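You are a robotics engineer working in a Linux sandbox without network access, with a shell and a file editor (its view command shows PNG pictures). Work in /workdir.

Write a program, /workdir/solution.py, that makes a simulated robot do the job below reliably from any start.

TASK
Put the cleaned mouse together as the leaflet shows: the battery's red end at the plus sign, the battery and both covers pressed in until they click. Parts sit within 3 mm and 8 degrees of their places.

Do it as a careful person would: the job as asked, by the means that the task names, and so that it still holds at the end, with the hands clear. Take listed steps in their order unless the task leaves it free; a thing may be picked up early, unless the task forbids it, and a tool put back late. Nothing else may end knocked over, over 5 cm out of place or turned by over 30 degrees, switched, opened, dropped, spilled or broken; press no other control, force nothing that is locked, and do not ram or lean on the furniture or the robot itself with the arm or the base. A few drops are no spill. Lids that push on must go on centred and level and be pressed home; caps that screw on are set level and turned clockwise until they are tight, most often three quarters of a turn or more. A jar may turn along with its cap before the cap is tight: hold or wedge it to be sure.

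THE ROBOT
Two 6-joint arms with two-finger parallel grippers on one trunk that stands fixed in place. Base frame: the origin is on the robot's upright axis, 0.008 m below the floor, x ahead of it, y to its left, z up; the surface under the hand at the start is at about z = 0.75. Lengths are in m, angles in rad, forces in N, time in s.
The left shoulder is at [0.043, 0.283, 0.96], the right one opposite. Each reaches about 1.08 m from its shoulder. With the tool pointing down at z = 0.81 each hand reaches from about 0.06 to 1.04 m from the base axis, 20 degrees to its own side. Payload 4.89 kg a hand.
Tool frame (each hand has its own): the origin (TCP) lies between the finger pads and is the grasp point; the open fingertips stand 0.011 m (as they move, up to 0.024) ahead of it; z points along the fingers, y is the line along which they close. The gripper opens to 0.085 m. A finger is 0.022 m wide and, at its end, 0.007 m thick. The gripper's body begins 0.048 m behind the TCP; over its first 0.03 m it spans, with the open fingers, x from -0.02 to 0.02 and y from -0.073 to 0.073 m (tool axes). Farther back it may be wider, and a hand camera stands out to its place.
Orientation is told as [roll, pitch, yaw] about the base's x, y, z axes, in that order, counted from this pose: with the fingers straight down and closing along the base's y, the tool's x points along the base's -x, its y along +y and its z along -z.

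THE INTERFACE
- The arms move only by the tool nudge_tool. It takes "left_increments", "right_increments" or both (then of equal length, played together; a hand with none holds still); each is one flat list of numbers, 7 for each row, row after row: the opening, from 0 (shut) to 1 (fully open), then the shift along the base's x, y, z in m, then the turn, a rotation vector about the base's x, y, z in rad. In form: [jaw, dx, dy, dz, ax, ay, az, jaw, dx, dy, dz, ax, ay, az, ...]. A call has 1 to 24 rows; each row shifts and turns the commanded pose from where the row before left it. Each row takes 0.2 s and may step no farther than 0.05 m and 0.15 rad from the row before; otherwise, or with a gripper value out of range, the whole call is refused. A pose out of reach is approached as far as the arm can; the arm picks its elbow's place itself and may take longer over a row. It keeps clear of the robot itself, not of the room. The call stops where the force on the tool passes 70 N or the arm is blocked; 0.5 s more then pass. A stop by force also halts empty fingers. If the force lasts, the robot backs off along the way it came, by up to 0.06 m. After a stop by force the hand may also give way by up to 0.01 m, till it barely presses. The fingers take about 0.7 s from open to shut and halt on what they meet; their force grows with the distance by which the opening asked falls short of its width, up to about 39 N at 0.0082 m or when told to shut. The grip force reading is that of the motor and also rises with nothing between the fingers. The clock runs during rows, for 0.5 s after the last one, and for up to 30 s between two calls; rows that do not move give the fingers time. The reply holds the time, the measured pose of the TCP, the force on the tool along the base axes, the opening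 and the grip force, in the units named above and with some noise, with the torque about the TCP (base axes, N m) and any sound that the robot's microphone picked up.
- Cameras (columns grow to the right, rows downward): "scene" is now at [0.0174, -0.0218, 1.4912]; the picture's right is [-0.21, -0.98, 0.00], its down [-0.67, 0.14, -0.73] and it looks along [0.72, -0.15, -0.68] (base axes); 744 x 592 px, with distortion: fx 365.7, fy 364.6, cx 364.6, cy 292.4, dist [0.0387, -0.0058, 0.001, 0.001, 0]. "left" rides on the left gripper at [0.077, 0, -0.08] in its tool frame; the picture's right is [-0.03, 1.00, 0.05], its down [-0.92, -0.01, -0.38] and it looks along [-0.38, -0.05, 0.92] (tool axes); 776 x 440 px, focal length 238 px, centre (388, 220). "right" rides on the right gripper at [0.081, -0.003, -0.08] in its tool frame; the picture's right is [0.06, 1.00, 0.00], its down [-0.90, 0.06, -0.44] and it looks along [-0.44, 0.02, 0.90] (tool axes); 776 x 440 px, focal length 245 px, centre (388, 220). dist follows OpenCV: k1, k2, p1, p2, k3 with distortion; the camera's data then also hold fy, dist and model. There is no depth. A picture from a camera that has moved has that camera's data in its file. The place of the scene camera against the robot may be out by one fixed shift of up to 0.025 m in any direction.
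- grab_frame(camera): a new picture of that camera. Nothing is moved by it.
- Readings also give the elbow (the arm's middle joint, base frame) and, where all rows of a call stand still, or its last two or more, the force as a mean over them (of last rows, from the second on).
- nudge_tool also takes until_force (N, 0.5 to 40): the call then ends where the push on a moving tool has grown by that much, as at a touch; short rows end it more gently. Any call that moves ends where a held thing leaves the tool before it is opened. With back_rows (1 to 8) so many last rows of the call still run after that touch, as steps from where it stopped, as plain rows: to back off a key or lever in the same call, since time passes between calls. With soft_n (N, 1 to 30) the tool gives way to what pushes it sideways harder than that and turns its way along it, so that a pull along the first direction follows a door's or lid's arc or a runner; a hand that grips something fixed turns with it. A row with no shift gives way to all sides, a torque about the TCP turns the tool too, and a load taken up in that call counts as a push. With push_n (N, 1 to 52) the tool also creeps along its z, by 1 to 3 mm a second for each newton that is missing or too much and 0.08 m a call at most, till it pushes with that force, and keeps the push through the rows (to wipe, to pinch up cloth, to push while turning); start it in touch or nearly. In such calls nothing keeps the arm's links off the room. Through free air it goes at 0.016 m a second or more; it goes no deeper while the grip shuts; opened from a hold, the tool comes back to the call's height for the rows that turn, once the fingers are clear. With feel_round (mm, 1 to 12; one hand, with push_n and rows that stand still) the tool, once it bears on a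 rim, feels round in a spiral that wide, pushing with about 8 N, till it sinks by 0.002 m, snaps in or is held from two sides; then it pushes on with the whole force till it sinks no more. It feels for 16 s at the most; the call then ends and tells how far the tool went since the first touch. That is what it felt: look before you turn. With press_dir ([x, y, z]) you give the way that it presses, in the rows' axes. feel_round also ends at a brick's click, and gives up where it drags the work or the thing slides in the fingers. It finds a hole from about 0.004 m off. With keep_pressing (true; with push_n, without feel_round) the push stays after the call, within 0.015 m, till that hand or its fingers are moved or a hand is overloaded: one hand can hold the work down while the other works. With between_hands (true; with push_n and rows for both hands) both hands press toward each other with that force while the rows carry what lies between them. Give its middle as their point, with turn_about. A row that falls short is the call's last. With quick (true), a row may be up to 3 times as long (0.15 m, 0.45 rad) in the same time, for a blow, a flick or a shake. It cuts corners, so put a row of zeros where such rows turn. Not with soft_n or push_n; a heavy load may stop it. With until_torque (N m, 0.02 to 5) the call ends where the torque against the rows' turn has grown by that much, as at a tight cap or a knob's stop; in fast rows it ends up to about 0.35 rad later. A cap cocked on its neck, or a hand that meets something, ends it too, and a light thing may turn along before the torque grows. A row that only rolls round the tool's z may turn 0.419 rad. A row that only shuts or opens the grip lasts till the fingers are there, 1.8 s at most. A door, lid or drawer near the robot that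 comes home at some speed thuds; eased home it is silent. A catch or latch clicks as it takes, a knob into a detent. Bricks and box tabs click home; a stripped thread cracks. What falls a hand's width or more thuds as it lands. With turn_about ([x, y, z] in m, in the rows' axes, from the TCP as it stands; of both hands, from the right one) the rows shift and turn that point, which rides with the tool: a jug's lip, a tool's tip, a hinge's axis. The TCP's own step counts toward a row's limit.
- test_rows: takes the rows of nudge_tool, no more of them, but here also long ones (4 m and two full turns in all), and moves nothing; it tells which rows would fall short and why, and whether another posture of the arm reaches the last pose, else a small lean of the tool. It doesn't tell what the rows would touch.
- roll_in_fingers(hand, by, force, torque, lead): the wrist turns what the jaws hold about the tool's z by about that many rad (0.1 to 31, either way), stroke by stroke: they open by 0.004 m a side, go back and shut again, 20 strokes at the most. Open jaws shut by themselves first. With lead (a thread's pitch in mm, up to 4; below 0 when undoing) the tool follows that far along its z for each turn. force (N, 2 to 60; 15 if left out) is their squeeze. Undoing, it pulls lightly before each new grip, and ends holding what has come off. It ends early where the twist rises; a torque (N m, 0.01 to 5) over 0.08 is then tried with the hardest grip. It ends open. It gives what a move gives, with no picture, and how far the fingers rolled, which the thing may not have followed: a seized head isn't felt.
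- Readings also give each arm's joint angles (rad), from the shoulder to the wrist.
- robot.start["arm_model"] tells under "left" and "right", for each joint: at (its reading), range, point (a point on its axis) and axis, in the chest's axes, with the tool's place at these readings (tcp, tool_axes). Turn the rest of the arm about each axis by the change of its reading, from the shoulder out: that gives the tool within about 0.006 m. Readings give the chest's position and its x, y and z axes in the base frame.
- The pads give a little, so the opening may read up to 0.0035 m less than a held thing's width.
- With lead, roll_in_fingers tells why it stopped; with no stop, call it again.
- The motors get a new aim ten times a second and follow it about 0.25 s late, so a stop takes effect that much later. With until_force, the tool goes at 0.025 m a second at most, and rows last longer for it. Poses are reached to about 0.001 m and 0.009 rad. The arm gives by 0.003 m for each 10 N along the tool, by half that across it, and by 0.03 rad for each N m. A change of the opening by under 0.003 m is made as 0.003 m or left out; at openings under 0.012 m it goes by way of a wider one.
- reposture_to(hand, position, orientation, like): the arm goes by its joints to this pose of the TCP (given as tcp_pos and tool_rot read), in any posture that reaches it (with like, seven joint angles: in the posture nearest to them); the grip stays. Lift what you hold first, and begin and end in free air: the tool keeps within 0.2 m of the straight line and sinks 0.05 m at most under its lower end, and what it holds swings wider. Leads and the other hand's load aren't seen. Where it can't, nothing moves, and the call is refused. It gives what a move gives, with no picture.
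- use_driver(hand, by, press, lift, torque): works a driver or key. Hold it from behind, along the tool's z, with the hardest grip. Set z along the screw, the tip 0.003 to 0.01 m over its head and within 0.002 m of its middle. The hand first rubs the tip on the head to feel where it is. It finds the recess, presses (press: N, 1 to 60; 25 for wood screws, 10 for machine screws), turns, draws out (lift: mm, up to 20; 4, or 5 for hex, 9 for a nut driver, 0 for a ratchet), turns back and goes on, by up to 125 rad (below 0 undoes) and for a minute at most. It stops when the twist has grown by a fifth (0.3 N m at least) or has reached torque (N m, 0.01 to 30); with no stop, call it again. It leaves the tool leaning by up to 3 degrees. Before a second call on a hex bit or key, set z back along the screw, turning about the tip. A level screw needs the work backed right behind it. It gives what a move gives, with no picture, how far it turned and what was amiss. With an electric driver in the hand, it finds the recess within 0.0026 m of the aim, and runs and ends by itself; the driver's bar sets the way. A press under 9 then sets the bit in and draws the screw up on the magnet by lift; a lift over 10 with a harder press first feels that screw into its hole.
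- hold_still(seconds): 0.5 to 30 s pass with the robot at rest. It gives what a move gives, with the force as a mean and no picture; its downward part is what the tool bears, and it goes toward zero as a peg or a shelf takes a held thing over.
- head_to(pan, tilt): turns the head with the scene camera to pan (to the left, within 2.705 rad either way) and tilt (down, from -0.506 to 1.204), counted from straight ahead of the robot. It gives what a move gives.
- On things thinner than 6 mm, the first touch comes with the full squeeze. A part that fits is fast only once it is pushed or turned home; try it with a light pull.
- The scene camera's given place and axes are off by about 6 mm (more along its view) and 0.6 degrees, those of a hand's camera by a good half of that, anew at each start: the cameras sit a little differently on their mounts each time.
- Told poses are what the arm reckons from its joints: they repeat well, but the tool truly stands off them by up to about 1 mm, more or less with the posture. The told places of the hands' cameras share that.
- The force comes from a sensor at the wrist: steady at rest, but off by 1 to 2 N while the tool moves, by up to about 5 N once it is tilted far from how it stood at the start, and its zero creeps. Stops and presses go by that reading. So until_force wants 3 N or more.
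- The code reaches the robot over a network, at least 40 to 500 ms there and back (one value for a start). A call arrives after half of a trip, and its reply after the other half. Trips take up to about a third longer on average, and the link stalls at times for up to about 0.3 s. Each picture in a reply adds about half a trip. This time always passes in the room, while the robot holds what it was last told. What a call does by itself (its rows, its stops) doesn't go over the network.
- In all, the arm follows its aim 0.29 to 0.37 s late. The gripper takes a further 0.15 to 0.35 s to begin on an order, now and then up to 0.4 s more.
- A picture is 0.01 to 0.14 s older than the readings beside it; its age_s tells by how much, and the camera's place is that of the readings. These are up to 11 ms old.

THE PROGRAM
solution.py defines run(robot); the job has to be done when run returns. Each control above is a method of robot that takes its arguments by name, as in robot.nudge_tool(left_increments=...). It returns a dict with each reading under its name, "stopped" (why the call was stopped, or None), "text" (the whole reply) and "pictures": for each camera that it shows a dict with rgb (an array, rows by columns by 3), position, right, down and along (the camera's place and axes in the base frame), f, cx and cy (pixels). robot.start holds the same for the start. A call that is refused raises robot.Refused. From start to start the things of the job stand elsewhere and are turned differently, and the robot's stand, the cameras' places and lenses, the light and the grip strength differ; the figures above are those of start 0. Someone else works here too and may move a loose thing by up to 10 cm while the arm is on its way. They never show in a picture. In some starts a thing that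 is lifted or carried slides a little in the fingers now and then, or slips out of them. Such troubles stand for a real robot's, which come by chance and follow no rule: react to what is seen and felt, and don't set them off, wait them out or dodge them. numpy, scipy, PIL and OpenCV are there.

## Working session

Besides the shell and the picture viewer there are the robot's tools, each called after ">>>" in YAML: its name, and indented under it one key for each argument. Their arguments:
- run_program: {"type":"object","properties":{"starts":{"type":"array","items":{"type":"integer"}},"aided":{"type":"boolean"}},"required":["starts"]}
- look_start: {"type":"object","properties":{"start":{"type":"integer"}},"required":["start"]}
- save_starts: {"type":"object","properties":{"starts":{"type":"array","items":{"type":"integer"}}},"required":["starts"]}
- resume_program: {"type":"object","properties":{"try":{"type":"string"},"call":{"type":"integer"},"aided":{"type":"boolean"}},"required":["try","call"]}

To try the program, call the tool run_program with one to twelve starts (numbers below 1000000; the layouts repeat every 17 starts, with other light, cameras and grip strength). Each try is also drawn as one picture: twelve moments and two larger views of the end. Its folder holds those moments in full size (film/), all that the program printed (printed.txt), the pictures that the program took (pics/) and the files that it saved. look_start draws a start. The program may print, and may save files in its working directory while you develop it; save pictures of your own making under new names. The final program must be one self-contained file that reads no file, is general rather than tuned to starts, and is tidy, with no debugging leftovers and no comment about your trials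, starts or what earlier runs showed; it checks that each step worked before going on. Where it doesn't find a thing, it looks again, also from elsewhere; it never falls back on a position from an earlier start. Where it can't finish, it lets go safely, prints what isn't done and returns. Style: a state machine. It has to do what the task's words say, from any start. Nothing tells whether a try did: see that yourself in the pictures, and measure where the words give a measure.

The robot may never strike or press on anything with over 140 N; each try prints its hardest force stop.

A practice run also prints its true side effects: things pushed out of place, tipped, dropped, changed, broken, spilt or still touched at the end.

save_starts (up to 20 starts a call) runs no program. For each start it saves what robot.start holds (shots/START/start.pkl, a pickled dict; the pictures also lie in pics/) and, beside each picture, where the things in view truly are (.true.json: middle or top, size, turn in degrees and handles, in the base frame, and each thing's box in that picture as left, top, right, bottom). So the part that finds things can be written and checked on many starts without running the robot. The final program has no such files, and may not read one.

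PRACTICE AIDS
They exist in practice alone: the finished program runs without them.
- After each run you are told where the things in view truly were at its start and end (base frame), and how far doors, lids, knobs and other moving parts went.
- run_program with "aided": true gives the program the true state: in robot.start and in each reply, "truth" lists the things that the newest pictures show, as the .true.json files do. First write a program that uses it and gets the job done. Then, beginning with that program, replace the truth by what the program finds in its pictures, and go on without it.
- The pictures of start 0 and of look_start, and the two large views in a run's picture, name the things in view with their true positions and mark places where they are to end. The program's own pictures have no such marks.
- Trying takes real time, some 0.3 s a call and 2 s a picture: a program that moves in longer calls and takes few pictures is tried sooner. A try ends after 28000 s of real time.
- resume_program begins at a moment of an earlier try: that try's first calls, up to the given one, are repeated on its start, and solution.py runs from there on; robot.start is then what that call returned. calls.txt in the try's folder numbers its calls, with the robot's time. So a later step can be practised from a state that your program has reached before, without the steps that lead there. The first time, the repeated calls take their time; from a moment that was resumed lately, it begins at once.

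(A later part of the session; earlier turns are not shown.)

```bash
cd /workdir && ls runs | tail -30 && grep -E "plan|find button|load|state|STATE" runs/022_start155/printed.txt | cut -c1-220 | tail -90
```

```text
020_start132
020_start133
020_start134
020_start135
020_start136
020_start137
021_start138
021_start139
021_start140
021_start141
021_start142
021_start143
021_start144
021_start145
021_start146
021_start147
021_start148
021_start149
022_start150
022_start151
022_start152
022_start153
022_start154
022_start155
022_start156
022_start157
022_start158
022_start159
022_start160
022_start161
    plan scroll wheel right cost 0.3 SEAT w 7.0 open 27.0 tilt 4/0 tip [0.  0.  4.3] goal [ 825. -250.  767.] 0.3s
    plan scroll wheel right cost 0.3 SEAT w 7.0 open 27.0 tilt 3/0 tip [0.  0.  4.3] goal [ 825. -250.  767.] 0.2s
    load sup 0.93 d [ 0.1 -0.1  0.3  0.1  0.  -0.2] gap 6.0 
    plan scroll wheel right cost 0.0 SEAT w 7.0 open 6.0 tilt 3/0 tip [-0.3 -0.1  4.5] goal [ 825. -250.  767.] 0.0s
    load sup 0.78 d [ 0.  -0.   0.2  0.   0.  -0.1] gap 6.0 
    plan battery right cost 0.5 SEAT w 14.1 open 34.1 tilt 5/0 tip [ 0.  0. -4.] goal [ 883. -237.  755.] 0.3s
    plan battery right cost 0.6 SEAT w 14.1 open 34.1 tilt 6/0 tip [ 0.  0. -4.] goal [ 883. -237.  755.] 0.1s
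    load sup 0.74 d [ 0.   0.   0.1 -0.  -1.4 -0.5] gap 13.9 
    plan battery right cost 0.2 SEAT w 14.1 open 13.9 tilt 6/0 tip [ 0.4  0.  -4.6] goal [ 883. -237.  755.] 0.0s
    load sup 0.83 d [ 0.1  0.1 -0.1 -0.  -1.4  1.8] gap 13.9 
    plan receiver right cost 0.1 SEAT w 6.4 open 26.4 tilt 1/0 tip [ 0.   0.  12.8] goal [ 885. -257.  748.] 0.2s
    plan receiver right cost 0.1 SEAT w 6.4 open 26.4 tilt 1/0 tip [ 0.   0.  12.8] goal [ 885. -257.  749.] 0.0s
    load sup 0.93 d [-0.   0.  -0.3 -0.1  0.   0.1] gap 6.7 
    plan receiver right cost 0.0 SEAT w 6.4 open 6.7 tilt 1/0 tip [-0.2  0.  12.2] goal [ 885. -257.  749.] 0.0s
    load sup 0.93 d [0. 0. 0. 0. 0. 0.] gap 6.7 
    plan button cover right cost 0.8 REST w 57.7 open 77.7 tilt 1/0 tip [15.1  0.   1.3] goal [829. -98. 745.] 0.3s
    find button cover [ 923. -532.  759.] tilt 0 n 3 sup 0.77  1.4s
    plan button cover right cost 0.8 REST w 57.7 open 77.7 tilt 0/0 tip [15.1  0.   1.3] goal [829. -98. 745.] 0.2s
    load sup 0.92 d [-0.   0.1 -0.1  2.   0.1  1.4] gap 55.9 
    plan button cover right cost 0.8 REST w 57.7 open 55.9 tilt 0/0 tip [15.  -0.1  1.5] goal [829. -98. 745.] 0.0s
    load GONE
    find button cover [ 840. -343.  751.] tilt 161 n 3 sup 0.78  2.2s
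    find button cover [ 840. -343.  751.] tilt 162 n 3 sup 0.64  2.2s
    plan button cover right cost 45.5 REST w 57.7 open 77.7 tilt 40/53 tip [13.9  0.   7.5] goal [801. -99. 746.] 0.3s
    load sup 0.55 d [-0.2  0.2  0.3 -5.1  2.6  2. ] gap 56.4 
    plan button cover right cost 43.4 REST w 57.7 open 56.4 tilt 40/53 tip [14.6 -0.2  6.8] goal [801. -99. 746.] 0.0s
    load sup 0.61 d [-0.2 -0.   0.3 -5.1  1.2  1.9] gap 56.4 
    plan button cover right cost 23.9 REST w 57.7 open 77.7 tilt 22/54 tip [10.9  0.  11.5] goal [ 821. -105.  743.] 0.6s
    find button cover [ 803. -111.  772.] tilt 90 n 3 sup 0.82  1.3s
    plan button cover right cost 8.8 SEAT w 57.7 open 77.7 tilt 60/30 tip [16.9  0.  -0.3] goal [ 859. -244.  755.] 0.1s
    load sup 0.78 d [ 0.1  0.1  0.2 -0.1  0.1  2.2] gap 55.9 
    plan button cover none 0.0s
    load sup 0.77 d [ 0.  -0.   0.  -0.1  0.6  1. ] gap 55.9 
    plan button cover right cost 8.8 SEAT w 57.7 open 77.7 tilt 60/30 tip [16.9  0.  -0.3] goal [ 859. -244.  755.] 0.1s
    find button cover [ 803. -111.  772.] tilt 90 n 3 sup 0.77  1.4s
    plan button cover right cost 8.8 SEAT w 57.7 open 77.7 tilt 60/30 tip [16.9  0.  -0.3] goal [ 859. -245.  755.] 0.1s
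    load sup 0.77 d [0.2 0.1 0.5 1.6 0.9 3.6] gap 55.9 
    plan button cover none 0.0s
    load sup 0.78 d [ 0.1 -0.  -0.   0.1  1.3  1.5] gap 55.9 
    plan button cover right cost 8.8 SEAT w 57.7 open 77.7 tilt 60/30 tip [16.9  0.  -0.3] goal [ 859. -244.  755.] 0.1s
    find button cover [ 803. -111.  771.] tilt 90 n 3 sup 0.81  1.4s
    plan button cover right cost 8.8 SEAT w 57.7 open 77.7 tilt 60/30 tip [16.9  0.  -0.3] goal [ 859. -245.  755.] 0.1s
    load sup 0.75 d [ 0.1  0.2  0.3 -1.6  0.8  7.6] gap 55.9 
    plan button cover none 0.0s
    load sup 0.76 d [ 0.1 -0.  -0.  -2.3  1.3  4.5] gap 55.9 
    plan button cover right cost 8.8 SEAT w 57.7 open 77.7 tilt 60/30 tip [16.9  0.  -0.3] goal [ 859. -244.  755.] 0.1s
    find button cover [ 804. -111.  771.] tilt 90 n 3 sup 0.77  1.4s
    plan button cover right cost 8.8 SEAT w 57.7 open 77.7 tilt 60/30 tip [16.9  0.  -0.3] goal [ 859. -245.  755.] 0.1s
    load sup 0.77 d [ 0.2  0.1  0.4  1.8 -6.8  7. ] gap 55.9 
    plan button cover none 0.0s
    load sup 0.77 d [ 0.1 -0.1 -0.1  0.7 -0.4  2.9] gap 55.9 
    plan button cover right cost 8.8 SEAT w 57.7 open 77.7 tilt 60/30 tip [16.9  0.  -0.3] goal [ 859. -245.  755.] 0.1s
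    find button cover [ 804. -111.  771.] tilt 90 n 3 sup 0.79  1.4s
    plan button cover right cost 8.8 SEAT w 57.7 open 77.7 tilt 60/30 tip [16.9  0.  -0.3] goal [ 859. -244.  755.] 0.1s
    load sup 0.80 d [ 0.9  0.2  0.7 -0.1 51.1  4.9] gap 55.9 
    plan button cover none 0.0s
    load sup 0.78 d [ 0.  -0.   0.  -0.4  0.3  2.1] gap 55.9 
    plan button cover right cost 8.9 SEAT w 57.7 open 77.7 tilt 63/30 tip [16.9  0.  -0.3] goal [ 859. -244.  755.] 0.1s
    find button cover [ 806. -110.  771.] tilt 90 n 3 sup 0.79  1.4s
    plan button cover right cost 8.8 SEAT w 57.7 open 77.7 tilt 60/30 tip [16.9  0.  -0.3] goal [ 859. -244.  756.] 0.1s
    load sup 0.77 d [ 0.2  0.1  0.6  1.3 -2.3  4.1] gap 55.9 
    plan button cover none 0.0s
    load sup 0.78 d [ 0.1 -0.  -0.1 -0.2  1.3  1.7] gap 55.9 
    plan button cover right cost 8.8 SEAT w 57.7 open 77.7 tilt 60/30 tip [16.9  0.  -0.3] goal [ 859. -244.  755.] 0.1s
    find button cover [ 805. -110.  771.] tilt 90 n 3 sup 0.81  1.4s
    plan button cover right cost 8.8 SEAT w 57.7 open 77.7 tilt 60/30 tip [16.9  0.  -0.3] goal [ 859. -245.  755.] 0.1s
    load sup 0.75 d [ 0.3  0.2 -0.  -1.3 -8.3  5.1] gap 55.9 
    plan button cover none 0.0s
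    load sup 0.77 d [ 0.1 -0.  -0.1 -1.3  0.3  2.9] gap 55.9 
    plan button cover right cost 8.8 SEAT w 57.7 open 77.7 tilt 60/30 tip [16.9  0.  -0.3] goal [ 859. -245.  756.] 0.1s
    find button cover [ 806. -109.  771.] tilt 90 n 3 sup 0.80  1.5s
    plan button cover right cost 8.8 SEAT w 57.7 open 77.7 tilt 60/30 tip [16.9  0.  -0.3] goal [ 859. -244.  755.] 0.1s
    load sup 0.78 d [ 0.2  0.1  0.1  1.1 -2.8  1.2] gap 55.9 
    plan button cover none 0.0s
    load sup 0.78 d [ 0.1  0.  -0.1  0.5  0.8 -0.3] gap 55.9 
    plan button cover right cost 8.8 SEAT w 57.7 open 77.7 tilt 60/30 tip [16.9  0.  -0.3] goal [ 859. -245.  755.] 0.1s
    find button cover [ 806. -109.  771.] tilt 90 n 3 sup 0.82  1.5s
    plan button cover right cost 8.8 SEAT w 57.7 open 77.7 tilt 60/30 tip [16.9  0.  -0.3] goal [ 859. -245.  755.] 0.1s
    load sup 0.77 d [ 0.2  0.2  0.3  2.2 -2.4  4.8] gap 55.9 
    plan button cover none 0.0s
    load sup 0.78 d [ 0.1 -0.  -0.1  1.   0.8  2.1] gap 55.9 
    plan button cover right cost 8.8 SEAT w 57.7 open 77.7 tilt 60/30 tip [16.9  0.  -0.3] goal [ 859. -244.  755.] 0.1s
    find button cover [ 806. -108.  771.] tilt 90 n 3 sup 0.80  1.4s
    plan button cover right cost 8.8 SEAT w 57.7 open 77.7 tilt 60/30 tip [16.9  0.  -0.3] goal [ 859. -244.  755.] 0.1s
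    load sup 0.77 d [ 0.2  0.1  0.3  2.1 -3.5  5.2] gap 55.9 
    plan button cover none 0.0s
    load sup 0.77 d [ 0.1 -0.  -0.1  1.1  0.5  1.6] gap 55.9 
    plan button cover right cost 8.8 SEAT w 57.7 open 77.7 tilt 60/30 tip [16.9  0.  -0.3] goal [ 859. -244.  756.] 0.1s
    find button cover [ 806. -108.  771.] tilt 90 n 3 sup 0.80  1.4s
    plan button cover right cost 8.8 SEAT w 57.7 open 77.7 tilt 60/30 tip [16.9  0.  -0.3] goal [ 859. -244.  755.] 0.1s
```

```bash
cd /workdir && wc -l src/* && cat src/f_plan.py
```

```text
  261 src/a_geom.py
  285 src/b_models.py
  400 src/c_vision.py
  190 src/d_robot.py
  144 src/e_scene.py
  218 src/f_plan.py
  416 src/g_job.py
 1914 total
# ---------------------------------------------------------------------------------------------
# Planning
# ---------------------------------------------------------------------------------------------

EASY_REACH = 0.8


class Plan(typing.NamedTuple):
    """How one hand takes a thing and where it puts it."""
    cost: float
    hand: Hand
    tool: Pose  # where the tool takes the thing
    opening: float
    width: float
    grasp: Pose  # the tool in the frame of the goal
    goal: Pose
    seating: bool

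    @property
    def put(self):
        """Where the tool puts the thing."""
        return self.goal @ self.grasp


@functools.lru_cache(maxsize=None)
def grasps(kind, scale):
    """All the ways to hold a thing: tool poses in its frame, widths and costs."""
    found = []
    for pinch in kind.pinches:
        width, point = pinch.width * MM * scale, np.multiply(pinch.point, MM * scale)
        for sign, spin, offset, depth in itertools.product(
                (1, -1), spins(pinch.axis, 48), (0, 4, -4, 7.5, -7.5), pinch.depths):
            closing, pointing = sign * pinch.axis, spin @ np.roll(pinch.axis, 1)
            axes = np.c_[np.cross(closing, pointing), closing, pointing]
            pose = Pose(axes, point + axes @ [offset * MM, 0, depth * MM * scale - tip_reach(width)])
            found.append((pose, width, pinch.cost + 0.02 * offset ** 2 + 0.5 * (pinch.depths[0] - depth)))
    poses, widths, costs = zip(*found)
    return Pose.stack(poses), np.array(widths), np.array(costs)


def release_gap(width):
    return max(width + 3.5 * MM, 12.5 * MM)


def cheapest(bounds, judge, most=None):
    """The best of judge's (cost, ...) answers, given a lower bound of the cost for each index."""
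    best = None
    for index in np.argsort(bounds)[:most]:
        if bounds[index] >= (best[0] if best else np.inf):
            break
        answer = judge(index)
        if answer and answer[0] < (best[0] if best else np.inf):
            best = answer
    return best


class Planner:
    """Finds grasps, viewpoints and routes that the arms reach and that keep clear of the scene."""

    def __init__(self, scene):
        self.scene = scene

    def rise_needed(self, hand, pose):
        """How far a pose lies below the height at which the hand passes over everything."""
        lowest = min(body.bottom for body in [*hand.bodies(pose), gripper(pose, hand.jaw)])
        return self.scene.skyline + (0.012 if hand.calibrated else 0.025) - lowest

    def near_leaflet(self, hand, pose):
        leaflet = [body for kind, body in self.scene.things.items() if kind is LEAFLET]
        return any(body.clearance(leaflet, 0.03) < 0.025 for body in hand.bodies(pose))

    def route(self, hand, goal):
        def freed(pose):
            pose = pose.shifted(Z * max(0, self.rise_needed(hand, pose)))
            while self.near_leaflet(hand, pose):
                pose = pose.shifted(-0.005 * X)
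            return pose

        return [*map(freed, [hand.aim, *hand.swing(hand.aim, goal), goal]), goal]

    def viewpoint(self, hand, rotation, target, slant, distance=0.11):
        """The lowest safe pose from which the camera sees a target at a slant to the tool's axis."""
        pose, sight = Pose(rotation, target - rotation @ hand.mount.p), rotation @ [*slant, 1]
        return pose.shifted(-sight * max(distance, self.rise_needed(hand, pose) / max(-sight[2], 0.1)))

    def close_looks(self, hand, target, like, distance=0.11):
        """Three viewpoints round a target, with the tool turned as nearly like a rotation as may be."""
        def judge(index):
            poses = [self.viewpoint(hand, rotations[index], target, slant, distance)
                     for slant in ((-0.05, -0.42), (-0.3, 0), (-0.05, 0.42))]
            if not any(self.near_leaflet(hand, pose) for pose in poses):
                height = max((pose @ hand.mount).p[2] for pose in poses) - target[2]
                return turns[index] + hand.arm.strain(Pose.stack(poses)).max() + 30 * max(height - 0.16, 0), poses

        hinge = np.cross(hand.arm.outward(target), Z)
        rotations = [like, *(turn(hinge * lean) @ spin @ TOOL_DOWN
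                             for lean in (0, 0.25, 0.5, 0.75) for spin in spins(Z, 12))]
        turns = 0.5 * length(turn_vector(rotations @ like.T))
        best = cheapest(turns, judge)
        return best[1] if best else []

    def varied_looks(self, hand, target, count=8):
        """Viewpoints that differ as much as may be in roll, in tilt and in where they show a target."""
        tilts = [np.eye(3), *turn(0.5 * spins(Z, 8)[:, 0])]
        slants = itertools.cycle([(-0.15, 0), (-0.1, 0.55), (-0.35, 0), (-0.1, -0.55), (0, 0)])
        poses, traits = [], []
        for (tilt, spin), slant in zip(itertools.product(tilts, spins(Z, 12)), slants):
            pose = self.viewpoint(hand, tilt @ spin @ TOOL_DOWN, target, slant)
            if hand.arm.strain(pose[None])[0] < np.inf and not self.near_leaflet(hand, pose):
                poses.append(pose)
                traits.append(np.r_[pose.R[:, 0], 2 * pose.R[2], slant])
        chosen, novelty = [], np.full(len(poses), np.inf)
        while len(chosen) < min(count, len(poses)):
            chosen.append(novelty.argmax())
            novelty = np.minimum(novelty, length(traits - traits[chosen[-1]]))
        return sorted((poses[index] for index in chosen), key=lambda pose: hand.arm.joints(pose[None])[0, 5])

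    def crowding(self, tool, gap, bodies, floor, least):
        """The cost of the gripper coming near bodies; infinite if nearer than least, or on the table."""
        body = gripper(tool, gap)
        if (body.corners[:, 2] + 0.1 * np.minimum(body.shape.corners[:, 2], 0)).min() < floor + 0.6 * MM:
            return np.inf
        room = body.clearance(bodies, least + 2 * MM) - least
        return np.inf if room < 0 else 0.5 * (2 - room / MM) ** 2

    def free_spots(self, kind, body, hands, count=4):
        """Roomy spots of the table between the things, within easy reach of the hands."""
        scene = self.scene
        cells = np.array(list(itertools.product(np.arange(0.55, 0.95, 0.015), np.arange(-0.6, 0.6, 0.015),
                                                [scene.table + 0.008])))
        edges = ConvexHull(scene.spread[:, :2], qhull_options="QJ").equations
        outside = (cells[:, :2] @ edges[:, :2].T + edges[:, 2]).max(1)
        room = np.min([other.distance(cells, 0.2) for other in scene.others(kind) + scene.taken_spots], 0) - body.radius
        cost = (300 * np.maximum(outside + 0.01 + body.radius, 0) + 60 * np.maximum(0.055 - room, 0)
                + length(cells - body.middle) + np.where(room < 0.012, np.inf, 0)
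                + sum(50 * np.maximum(hand.arm.distance(cells) - EASY_REACH, 0) for hand in hands))
        spots = []
        while len(spots) < count and cost.min() < np.inf:
            spots.append((cells[cost.argmin()], cost.min()))
            cost[length(cells - spots[-1][0]) < 0.04] = np.inf
        return [(spot, cost - spots[0][1]) for spot, cost in spots]

    def resting_goals(self, kind, body, hands):
        """Poses on the table for a thing, with costs: best upright, else with its next top toward the robot."""
        lying = kind.uprightest(body.pose).R
        tilt = angle_between(lying[:, 2], Z)
        ways = [(lying, 20 * tilt)] * int(tilt > 0.4)
        for up, slack in (stance for stance in kind.stances if angle_between(stance.up, Z) <= tilt + 0.2):
            righting = turn_vector(turn_onto(lying @ up, Z))
            for short in np.arange(0, min(slack, length(righting) / 2) + 0.01, 0.25):
                ways.append((turn(righting - short * unit(righting)) @ lying, 20 * (angle_between(up, Z) + short)))
        goals, next_top = [], sum(stance.up for stance in kind.stances)
        for (spot, remoteness), (rotation, cost), spin in itertools.product(
                self.free_spots(kind, body, hands), ways, spins(Z, 12)):
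            turned = body.at(Pose(spin @ rotation))
            place = [*(spot - turned.middle)[:2], self.scene.table - turned.bottom]
            cost += remoteness + 5 * hands[-1].arm.outward(spot) @ turned.pose.R @ next_top + 0.2 * (1 - spin[0, 0])
            goals.append((Pose(turned.pose.R, place), cost))
        return goals

    def transfer(self, kind, body, hand, goals, seating):
        """The cheapest way for a hand to bring a thing, held or not, to one of some goals with costs."""
        scene, others = self.scene, self.scene.others(kind)
        twins = Pose(kind.twins(48), np.zeros((len(kind.twins(48)), 3)))
        if hand.load:
            holds = twins @ hand.load.pose.inverse()
            widths, costs = np.full(len(holds.p), hand.load_width), np.zeros(len(holds.p))
            taking = costs[:, None]
        else:
            holds, widths, costs = grasps(kind, scene.scale)
            takes = (body.pose @ twins)[None] @ holds[:, None]
            taking = hand.arm.strain(takes)
        care = 2 if seating else 1
        puts = Pose.stack([pose for pose, _ in goals])[None] @ holds[:, None]
        putting = np.full(puts.p.shape[:2], np.inf)
        taken = taking.min(1) < np.inf
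        putting[taken] = care * (hand.arm.strain(puts[taken]) + costs[taken, None]) + [cost for _, cost in goals]
        floor = np.clip(body.bottom, scene.table - 3 * MM, scene.table)
        landing = scene.table - (3 * MM if hand.load else 0)  # a load that has slid may drop the last bit

        def take(hold, twin):
            if hand.load:
                return 0.0, hand.pose, hand.gap
            tool, width = takes[hold, twin], widths[hold]
            cost = taking[hold, twin] + self.crowding(tool, width, others, floor, 0.3 * MM)
            if cost < np.inf and gripper(tool, width).clearance([body], MM) > -0.5 * MM:
                extras = np.array([0.0, 0.5, 1.5])
                openings = np.minimum(width + np.array([20, 12, 6]) * MM, FULL_GAP)
                return cheapest(cost + extras, lambda k: (
                    cost + extras[k] + self.crowding(tool, openings[k], others, floor, 0.3 * MM), tool, openings[k]))

        def put(hold, goal):
            tool, width = puts[hold, goal], widths[hold]
            cost = putting[hold, goal] + self.crowding(tool, width, others, landing, -0.3 * MM)
            if cost < np.inf and self.crowding(tool, release_gap(width), others, landing, -2 * MM) < np.inf:
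                return cost, goals[goal][0]

        def judge(hold):
            first = cheapest(taking[hold], functools.partial(take, hold), 6)
            second = first and cheapest(putting[hold], functools.partial(put, hold), 6)
            if second:
                return Plan(first[0] + second[0], hand, *first[1:], widths[hold], holds[hold], second[1], seating)

        return cheapest(taking.min(1) + putting.min(1), judge)

    def pressing(self, kind, hand):
        """The cost and the pose at which the fingertips would just touch a part that is home."""
        seat, gap = self.scene.seat(kind), kind.press.gap * MM
        rolls = spins(Z, 2 if gap else 4)
        tools = seat.pose @ Pose(rolls @ TOOL_DOWN, np.tile([*kind.press.point, 0], (len(rolls), 1)) * MM * seat.scale)
        tools = tools.shifted(Z * (seat.top + tip_reach(gap) - tools.p[0, 2]))
        costs = hand.arm.strain(tools) + 0.1 * length(turn_vector(tools.R @ hand.pose.R.T))
        tool = tools[costs.argmin()]
        for _ in range(4):
            tool = tool.shifted(-Z * gripper(tool, gap).clearance([seat], 0.02))
        return costs.min(), tool
```

```bash
cd /workdir && cat src/g_job.py
```

```text
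# ---------------------------------------------------------------------------------------------
# The state machine
# ---------------------------------------------------------------------------------------------

State = enum.Enum("State", "SURVEY LOCATE CALIBRATE CHOOSE AIM PICK CARRY SET_DOWN INSERT PRESS CHECK "
                           "RECOVER GIVE_UP FINISH DONE")


class Job:
    """Each state is the method of the same name, and returns the next state."""

    MOST_VISITS = collections.defaultdict(lambda: 60, {State.SURVEY: 6, State.CALIBRATE: 5, State.PICK: 12})
    TRIES = np.array([(0, 0, 0), (0, 1, 0), (0, -1, 0), (-1.3, 0, 0), (1.3, 0, 0)]) * MM  # aims beside a seat

    def __init__(self, robot):
        self.robot = robot
        self.hands = [Hand(robot, "left"), Hand(robot, "right")]
        self.scene = Scene()
        self.planner = Planner(self.scene)
        self.hand = self.hands[0]  # the hand at work; the other one is parked
        self.kind = BASE  # the thing being worked on
        self.plan = None
        self.taken_from = None
        self.seat_is_ready = False
        self.load_backing = 0.0
        self.misses = 0
        self.presses = 0
        self.felt_home = False
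        self.located = set()  # things measured since the last pick, each with the hand that saw it
        self.overview = []
        self.doubted = collections.defaultdict(list)
        self.visits = collections.Counter()

    def run(self):
        state = State.SURVEY
        while state is not State.DONE:
            self.visits[state, self.kind] += 1
            if self.visits[state, self.kind] > self.MOST_VISITS[state]:
                state = State.GIVE_UP
            try:
                state = getattr(self, state.name.lower())()
            except (Blocked, self.robot.Refused):
                state = {State.GIVE_UP: State.FINISH, State.FINISH: State.DONE}.get(state, State.RECOVER)

    # ----- steps that several states take

    def nearest_hand(self, kind):
        return min(self.hands, key=lambda hand: hand.arm.distance(self.scene.things[kind].middle))

    def travel(self, goal):
        self.hand.glide(self.planner.route(self.hand, goal), 0.02 if self.hand.load else 0.045)

    def park(self, hand):
        rest = Pose(TOOL_DOWN, (0.5, 0.6 * hand.side, TABLE_HEIGHT + 0.25))
        if length(hand.pose.p - rest.p) > 0.02:
            hand.glide(self.planner.route(hand, rest))

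    def use(self, hand):
        self.park(next(other for other in self.hands if other is not hand))
        self.hand = hand

    def height_over(self, pose):
        return self.hand.pose.p[2] - pose.p[2]

    def look_from(self, poses):
        views = []
        if not self.hand.load:
            self.hand.jaw = FULL_GAP
        for pose in poses:
            self.travel(pose)
            views.append(self.hand.look())
        return views

    def search(self, kinds):
        """Find lost things in the pictures of the last survey."""
        for kind in (kind for kind in kinds if kind in self.scene.lost and self.overview):
            body, _, backing = self.scene.find(kind, self.overview, self.doubted[kind])
            if backing > 0.3:
                sunk = max(self.scene.table - body.bottom, 0) * self.scene.measured
                self.scene.note(kind, body.at(body.pose.shifted(sunk * Z)))

    def measure(self, kind, like):
        """Measure a thing from close by, following it if it has moved. No pictures mean it is lost."""
        scene, likeliest = self.scene, self.scene.things[kind].middle
        for roll, farthest in ((0, 0.11), (0, 0.18), (1.5, 0.11), (-1.5, 0.15)):
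            place = likeliest
            for distance in (farthest, 0.11):
                views = self.look_from(self.planner.close_looks(self.hand, place, turn(roll * Z) @ like, distance))
                body, count, backing = scene.find(kind, views)
                if backing < 0.35 or (count < 2 and length(body.middle - place) > 0.2):
                    break
                if backing > 0.5 and count > 1:
                    if length(body.middle - place) < 0.03:
                        scene.note(kind, body)
                        return views
                    likeliest = body.middle
                place = body.middle
        self.doubted[kind].append(scene.things[kind].middle)
        scene.lost |= set(COVERS if kind in COVERS else [kind]) - set(scene.seated)
        return []

    def load_is_there(self):
        """Measure how the load sits in the fingers; if it is gone, expect it on the table below."""
        scene, hand, load = self.scene, self.hand, self.hand.bodies(self.hand.pose)[1]
        if hand.gap < hand.jaw + 1.2 * MM:
            scene.things[self.kind] = load.at(load.pose.shifted(Z * (scene.table - load.bottom)))
            scene.lost.add(self.kind)
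            hand.load = None
            return False
        if self.kind is RECEIVER and load.clearance([scene.things[BASE]], 0.03) < 0.03:
            return True  # its bare steel mirrors the black base, so a picture would mislead
        view, others = View(hand, hand.picture(), of_load=True), scene.others()
        guess = hand.bodies(view.tool)[1]
        if self.kind in COVERS:
            share = round(min(hand.gap / hand.load_width, 1), 3)
            guess.shape = self.kind.squeezed(abs(hand.load.pose.R[1]).argmax(), share)
        fits = [refine(guess, [view], others, spreads, reaches, view.tool.R)
                for spreads, reaches in ((HELD_FAST, (4, 3, 2)), (SLIPPED, (16, 8, 8, 6, 4, 3, 2)))]
        backings = [support(fit, [view], others) for fit in fits]
        slipped = int(backings[1] > backings[0] + 0.12)
        hand.load, self.load_backing = load.at(view.tool.inverse() @ fits[slipped].pose), backings[slipped]
        return True

    def withdraw(self):
        """Draw the open fingers back along themselves, slowly at first."""
        poses = [self.hand.aim @ Pose(p=-back * MM * Z) for back in (3, 7, 13, 30)]
        if self.hand.follow(poses):
            self.hand.glide(poses[-1:])

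    def let_go(self):
        hand = self.hand
        self.scene.things[self.kind] = hand.bodies(hand.pose)[1]
        hand.load = None
        hand.open_to(release_gap(hand.load_width))
        self.withdraw()

    def lift(self):
        """Lift the load and tell the next state. A part that brings the base along has caught in it."""
        scene, hand, start = self.scene, self.hand, self.hand.pose
        on_base = self.kind is not BASE and hand.bodies(start)[1].clearance([scene.things[BASE]], 2 * MM) < 2 * MM
        hand.glide([start.shifted(0.025 * Z)], 0.007)
        if not self.load_is_there():
            return State.LOCATE
        if on_base and self.kind.press and scene.has_risen(BASE, hand.look(), hand.pose.p - start.p):
            hand.glide([start], 0.005)
            self.let_go()
            return State.PRESS
        return State.AIM if on_base else State.CARRY

    def clicks(self):
        return sum(hand.clicks for hand in self.hands)

    def has_clicked(self, kind):
        return kind in CLICKING[:max(self.clicks(), 0)]

    def push(self, kind):
        """Bear on a part with the fingertips, harder and harder until it is home. Tells if it felt so."""
        options = [(*self.planner.pressing(kind, hand), hand) for hand in self.hands if hand.calibrated]
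        _, home, hand = min(options, key=lambda option: option[0] + 2 * (option[2] is not self.hand))
        self.use(hand)
        hand.jaw = kind.press.gap * MM
        self.travel(home.shifted(Z * (kind.proud + 0.008)))
        if not self.scene.is_still_there(BASE, hand.look()):
            return False
        clicks, unloaded = self.clicks(), hand.force
        touched = hand.feel(-Z * (kind.proud + 0.013), 4)
        for _ in range(10 * touched):
            done = self.clicks() > clicks if kind in CLICKING else self.height_over(home) < 1.2 * MM
            if done or length(hand.force - unloaded) > 50:
                break
            hand.follow([hand.aim.shifted(-4 * MM * Z)] * 2, 2 * MM)
        felt_home = touched and self.height_over(home) < 2 * MM
        if hand.follow([hand.pose], 0.006):
            hand.glide([hand.pose])
        self.withdraw()
        return felt_home

    def review(self, like):
        """Measure the base and strike off the parts that are not seen in their seats. Tells if it was found."""
        scene = self.scene
        self.located.clear()
        views = self.measure(BASE, like)
        hidden = [RECEIVER] + [BOARD, WHEEL] * (BUTTON_COVER in scene.seated) + [BATTERY] * (PALM_COVER in scene.seated)
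        for part in scene.seated:
            if part not in hidden and sum(view.shows(scene.seat(part).middle) for view in views) > 1:
                body, backing = scene.inspect(part, views)
                if backing < 0.4 or not scene.is_in_seat(part, body, 3 * MM if self.has_clicked(part) else part.proud):
                    scene.set_seated(part, False)
        return bool(views)

    def best_plan(self, kind, hands, may_seat):
        """The cheapest way to seat a part, or else to set it down where it is easier to take."""
        def best(plans):
            return min(filter(None, plans), default=None,
                       key=lambda plan: plan.cost + (plan.hand is not self.hand) + (not plan.hand.calibrated))

        detour = 5.0 * (1 + self.visits[State.SET_DOWN, kind])
        body = self.hand.bodies(self.hand.pose)[1] if self.hand.load else self.scene.things[kind]
        plans = [self.planner.transfer(kind, body, hand, [(self.scene.seat(kind).pose, 0)], True)
                 for hand in hands if may_seat]
        if not any(plan and plan.cost < detour for plan in plans):
            for hand in hands:
                users = self.hands if kind is BASE else [hand, self.nearest_hand(BASE)]
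                goals = [(pose, cost + detour) for pose, cost in self.planner.resting_goals(kind, body, users)]
                plans.append(goals and self.planner.transfer(kind, body, hand, goals, False))
        return best(plans)

    def errands(self, loose):
        """What might be taken next, most pressing first, each with whether it may go to its seat."""
        def near(kinds, body, gap):
            return [kind for kind in kinds if kind not in self.scene.lost and things[kind].clearance([body], gap) < gap]

        things, base = self.scene.things, self.scene.things[BASE]
        awkward = self.nearest_hand(BASE).arm.distance(base.corners).max() > 0.91 or near([REST, LEAFLET], base, 0.02)
        move_base = bool(awkward) and self.visits[State.SET_DOWN, BASE] < 3
        aside = near(loose if move_base else loose[1:], base, 0.02 if loose[0] is BUTTON_COVER else 0.004)
        hemming = [] if loose[0] in self.scene.lost else near([*loose[1:], BASE], things[loose[0]], 0.03)
        return [*((kind, False) for kind in aside + [BASE] * move_base), (loose[0], True),
                *((kind, False) for kind in hemming)]

    # ----- the states

    def survey(self):
        """Picture the whole table with both hands, from other places each time."""
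        rounds = self.visits[State.SURVEY, self.kind]
        aside, roll = [(0, 0), (0.1, 0.6), (-0.1, -0.6), (0.2, 0), (-0.05, 1.5), (0.05, -1.5)][rounds - 1]
        rotation = turn(-0.2 * Y) @ turn(roll * Z) @ TOOL_DOWN
        self.overview = []
        for hand in sorted(self.hands, key=lambda hand: hand is self.hand):
            self.use(hand)
            self.overview += self.look_from(Pose(rotation, (x, (y + aside) * hand.side, TABLE_HEIGHT + 0.23))
                                            for x, y in ((0.7, 0.4), (0.7, 0.08), (0.84, 0.12), (0.84, 0.4)))
        self.search([LEAFLET, BASE])
        if BASE in self.scene.lost or (LEAFLET in self.scene.lost and rounds < 3):
            return State.SURVEY
        if self.scene.measured:
            return State.CHECK if self.kind in self.scene.seated else State.CHOOSE
        self.scene.table = self.scene.things[BASE].bottom
        self.use(self.nearest_hand(BASE))
        return State.LOCATE

    def locate(self):
        """Measure the thing to be taken, and what stands around it."""
        views = self.measure(self.kind, self.plan.tool.R if self.plan else TOOL_DOWN)
        if not views:
            return State.SURVEY
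        if not self.hand.calibrated:
            return State.CALIBRATE
        self.scene.update_around(self.kind, views)
        self.located.add((self.kind, self.hand))
        return State.CHOOSE

    def calibrate(self):
        """Picture a thing from all sides to learn where this hand's camera truly sits."""
        scene, hand, body = self.scene, self.hand, self.scene.things[self.kind]
        views, others = self.look_from(self.planner.varied_looks(hand, body.middle)), scene.others(self.kind)
        if views:
            spreads = LEVEL if self.kind is BASE else ANYHOW
            body = fit_camera(body, views, others, spreads, 1e-6 if scene.measured else 0.03)
            hand.calibrated = support(body, views, others) > 0.45
        if not hand.calibrated:
            hand.mount_error = Pose()
            return State.LOCATE
        scene.note(self.kind, body)
        if not scene.measured:
            scene.table, scene.scale, scene.measured = body.pose.p[2], body.scale, True
        return State.CHOOSE

    def choose(self):
        """Decide what to take next, with which hand and how."""
        scene = self.scene
        loose = scene.loose
        if not loose:
            return State.FINISH
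        self.search([REST, *sorted(loose, key=lambda part: -part.patch_area)])
        for self.kind, may_seat in self.errands(loose):
            kind = self.kind
            if self.scene.lost & {kind, BASE}:
                return State.SURVEY
            self.plan = self.best_plan(kind, self.hands, may_seat)
            hand = self.plan.hand if self.plan else self.nearest_hand(kind)
            if (kind, hand) not in self.located:
                self.use(hand)
                self.overview = []
                return State.LOCATE
            if may_seat and self.presses < 3 and scene.is_in_seat(kind, scene.things[kind], kind.proud):
                return State.PRESS
            if self.plan:
                self.use(hand)
                return State.AIM
        return State.GIVE_UP

    def aim(self):
        """Measure the seat with the hand turned as it will be over it, and see that it is this part's turn."""
        scene, plan = self.scene, self.plan
        self.seat_is_ready = plan.seating and self.review(plan.put.R) and scene.loose[0] is self.kind
        if self.hand.load:
            return State.CARRY
        as_planned = self.seat_is_ready and length(scene.seat(self.kind).pose.p - plan.goal.p) < 5 * MM
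        return State.PICK if as_planned or not plan.seating else State.CHOOSE

    def pick(self):
        """Close in on the thing, making sure that it has not moved, grip it and lift it."""
        scene, hand, plan, kind = self.scene, self.hand, self.plan, self.kind
        self.located.clear()
        hand.jaw = plan.opening
        self.travel(plan.tool @ Pose(p=-0.03 * Z))
        if not scene.is_still_there(kind, hand.look()):
            return State.CHOOSE
        if hand.feel(plan.tool.p - hand.aim.p, 4, 2.5 * MM):
            hand.glide([hand.pose @ Pose(p=-0.7 * MM * Z)])
        if length(hand.pose.p - plan.tool.p) < 2.5 * MM and scene.is_still_there(kind, hand.look()):
            hand.open_to(plan.width - 6 * MM)
            if -4 * MM < hand.gap - plan.width < 2 * MM:
                body = scene.things.pop(kind)
                hand.load = body.at(plan.grasp.inverse().shifted(plan.tool.local(hand.pose.p) * [-1, 0, -1]))
                hand.load_width = plan.width
                self.taken_from, self.misses, self.presses = hand.pose, 0, 0
                return self.lift()
            hand.open_to(plan.opening)
        self.withdraw()
        return State.CHOOSE

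    def carry(self):
        """Bring the load over its goal, planned anew for where the base is and how the load is held."""
        hand, plan = self.hand, self.plan
        may_seat = self.seat_is_ready and self.misses < len(self.TRIES) and self.load_backing > 0.3
        better = self.best_plan(self.kind, [hand], may_seat)
        grasp = hand.load.pose.inverse()
        put_back = plan._replace(grasp=grasp, goal=self.taken_from @ hand.load.pose, seating=False)
        plan = self.plan = better or put_back
        hand.load = hand.load.at(plan.grasp.inverse())
        way_in = (self.kind.lead * Z - self.kind.stand_off * plan.goal.R[:, 0]) * plan.seating
        self.travel(plan.put.shifted(way_in + 0.01 * Z))
        return State.INSERT if plan.seating else State.SET_DOWN

    def set_down(self):
        """Lower the load until the table bears it. If something else does, try another spot."""
        if not self.load_is_there():
            return State.LOCATE
        self.hand.feel(-0.02 * Z, 3.5)
        if self.hand.bodies(self.hand.pose)[1].bottom > self.scene.table + 6 * MM and len(self.scene.taken_spots) < 3:
            self.scene.taken_spots.append(self.hand.load.at(self.plan.goal))
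            return self.lift()
        self.let_go()
        return State.CHOOSE

    def insert(self):
        """Line the part up over its seat, lower it in, and let go only if it went in."""
        scene, hand, kind = self.scene, self.hand, self.kind
        if not self.load_is_there():
            return State.LOCATE
        if not scene.is_still_there(BASE, hand.look(), MM):
            return State.AIM
        slide = hand.load.pose.step_to(self.plan.grasp.inverse())
        if length(slide[:3]) > 2 * MM or length(slide[3:]) > 0.06:
            return State.CARRY
        seat = scene.seat(kind).pose
        home = seat @ Pose(p=self.TRIES[self.misses] - 0.1 * kind.stand_off * X) @ hand.load.pose.inverse()
        hand.settle(home.shifted(Z * kind.lead))
        hand.feel(-Z * (kind.lead + 5 * MM), 5)
        if self.height_over(home) > kind.proud:
            self.misses += 1
            return self.lift()
        self.let_go()
        return State.PRESS

    def press(self):
        """Push the part home. If a click is still missing, the part before it may have sprung out."""
        kind = self.kind
        self.presses += 1
        self.felt_home = not kind.press or self.push(kind)
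        if self.felt_home and kind in COVERS and not self.has_clicked(kind):
            self.push(CLICKING[CLICKING.index(kind) - 1])
        return State.CHECK

    def check(self):
        """See that the part is in its place, and that the earlier ones are still in theirs."""
        scene, kind = self.scene, self.kind
        scene.set_seated(kind, True)
        if not self.review(self.hand.pose.R):
            return State.SURVEY
        in_place, fast = kind in scene.seated, self.has_clicked(kind) or (self.felt_home and kind not in CLICKING)
        scene.set_seated(kind, in_place and fast)
        if in_place and not fast and self.presses < 3:
            return State.PRESS
        return State.CHOOSE

    def recover(self):
        """Rise clear after a move was stopped, and take stock."""
        hand = self.hand
        hand.glide([hand.pose.shifted(0.02 * Z)], 0.01)
        self.located.clear()
        if hand.load:
            return State.AIM if self.load_is_there() else State.LOCATE
        return State.CHOOSE if self.scene.measured else State.SURVEY

    def give_up(self):
        """Put down whatever is still held, where it was taken from."""
        if self.hand.load:
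            self.travel(self.taken_from.shifted(0.01 * Z))
            self.hand.feel(-0.02 * Z, 3.5)
            self.let_go()
        return State.FINISH

    def finish(self):
        """Tell how things stand and take both hands clear."""
        missing = [part.name for part in PARTS if part not in self.scene.seated]
        print(f"Not done: {', '.join(missing)} not in place." if missing else "The mouse is put together.")
        for hand in self.hands:
            self.park(hand)
        return State.DONE


def run(robot):
    Job(robot).run()
```

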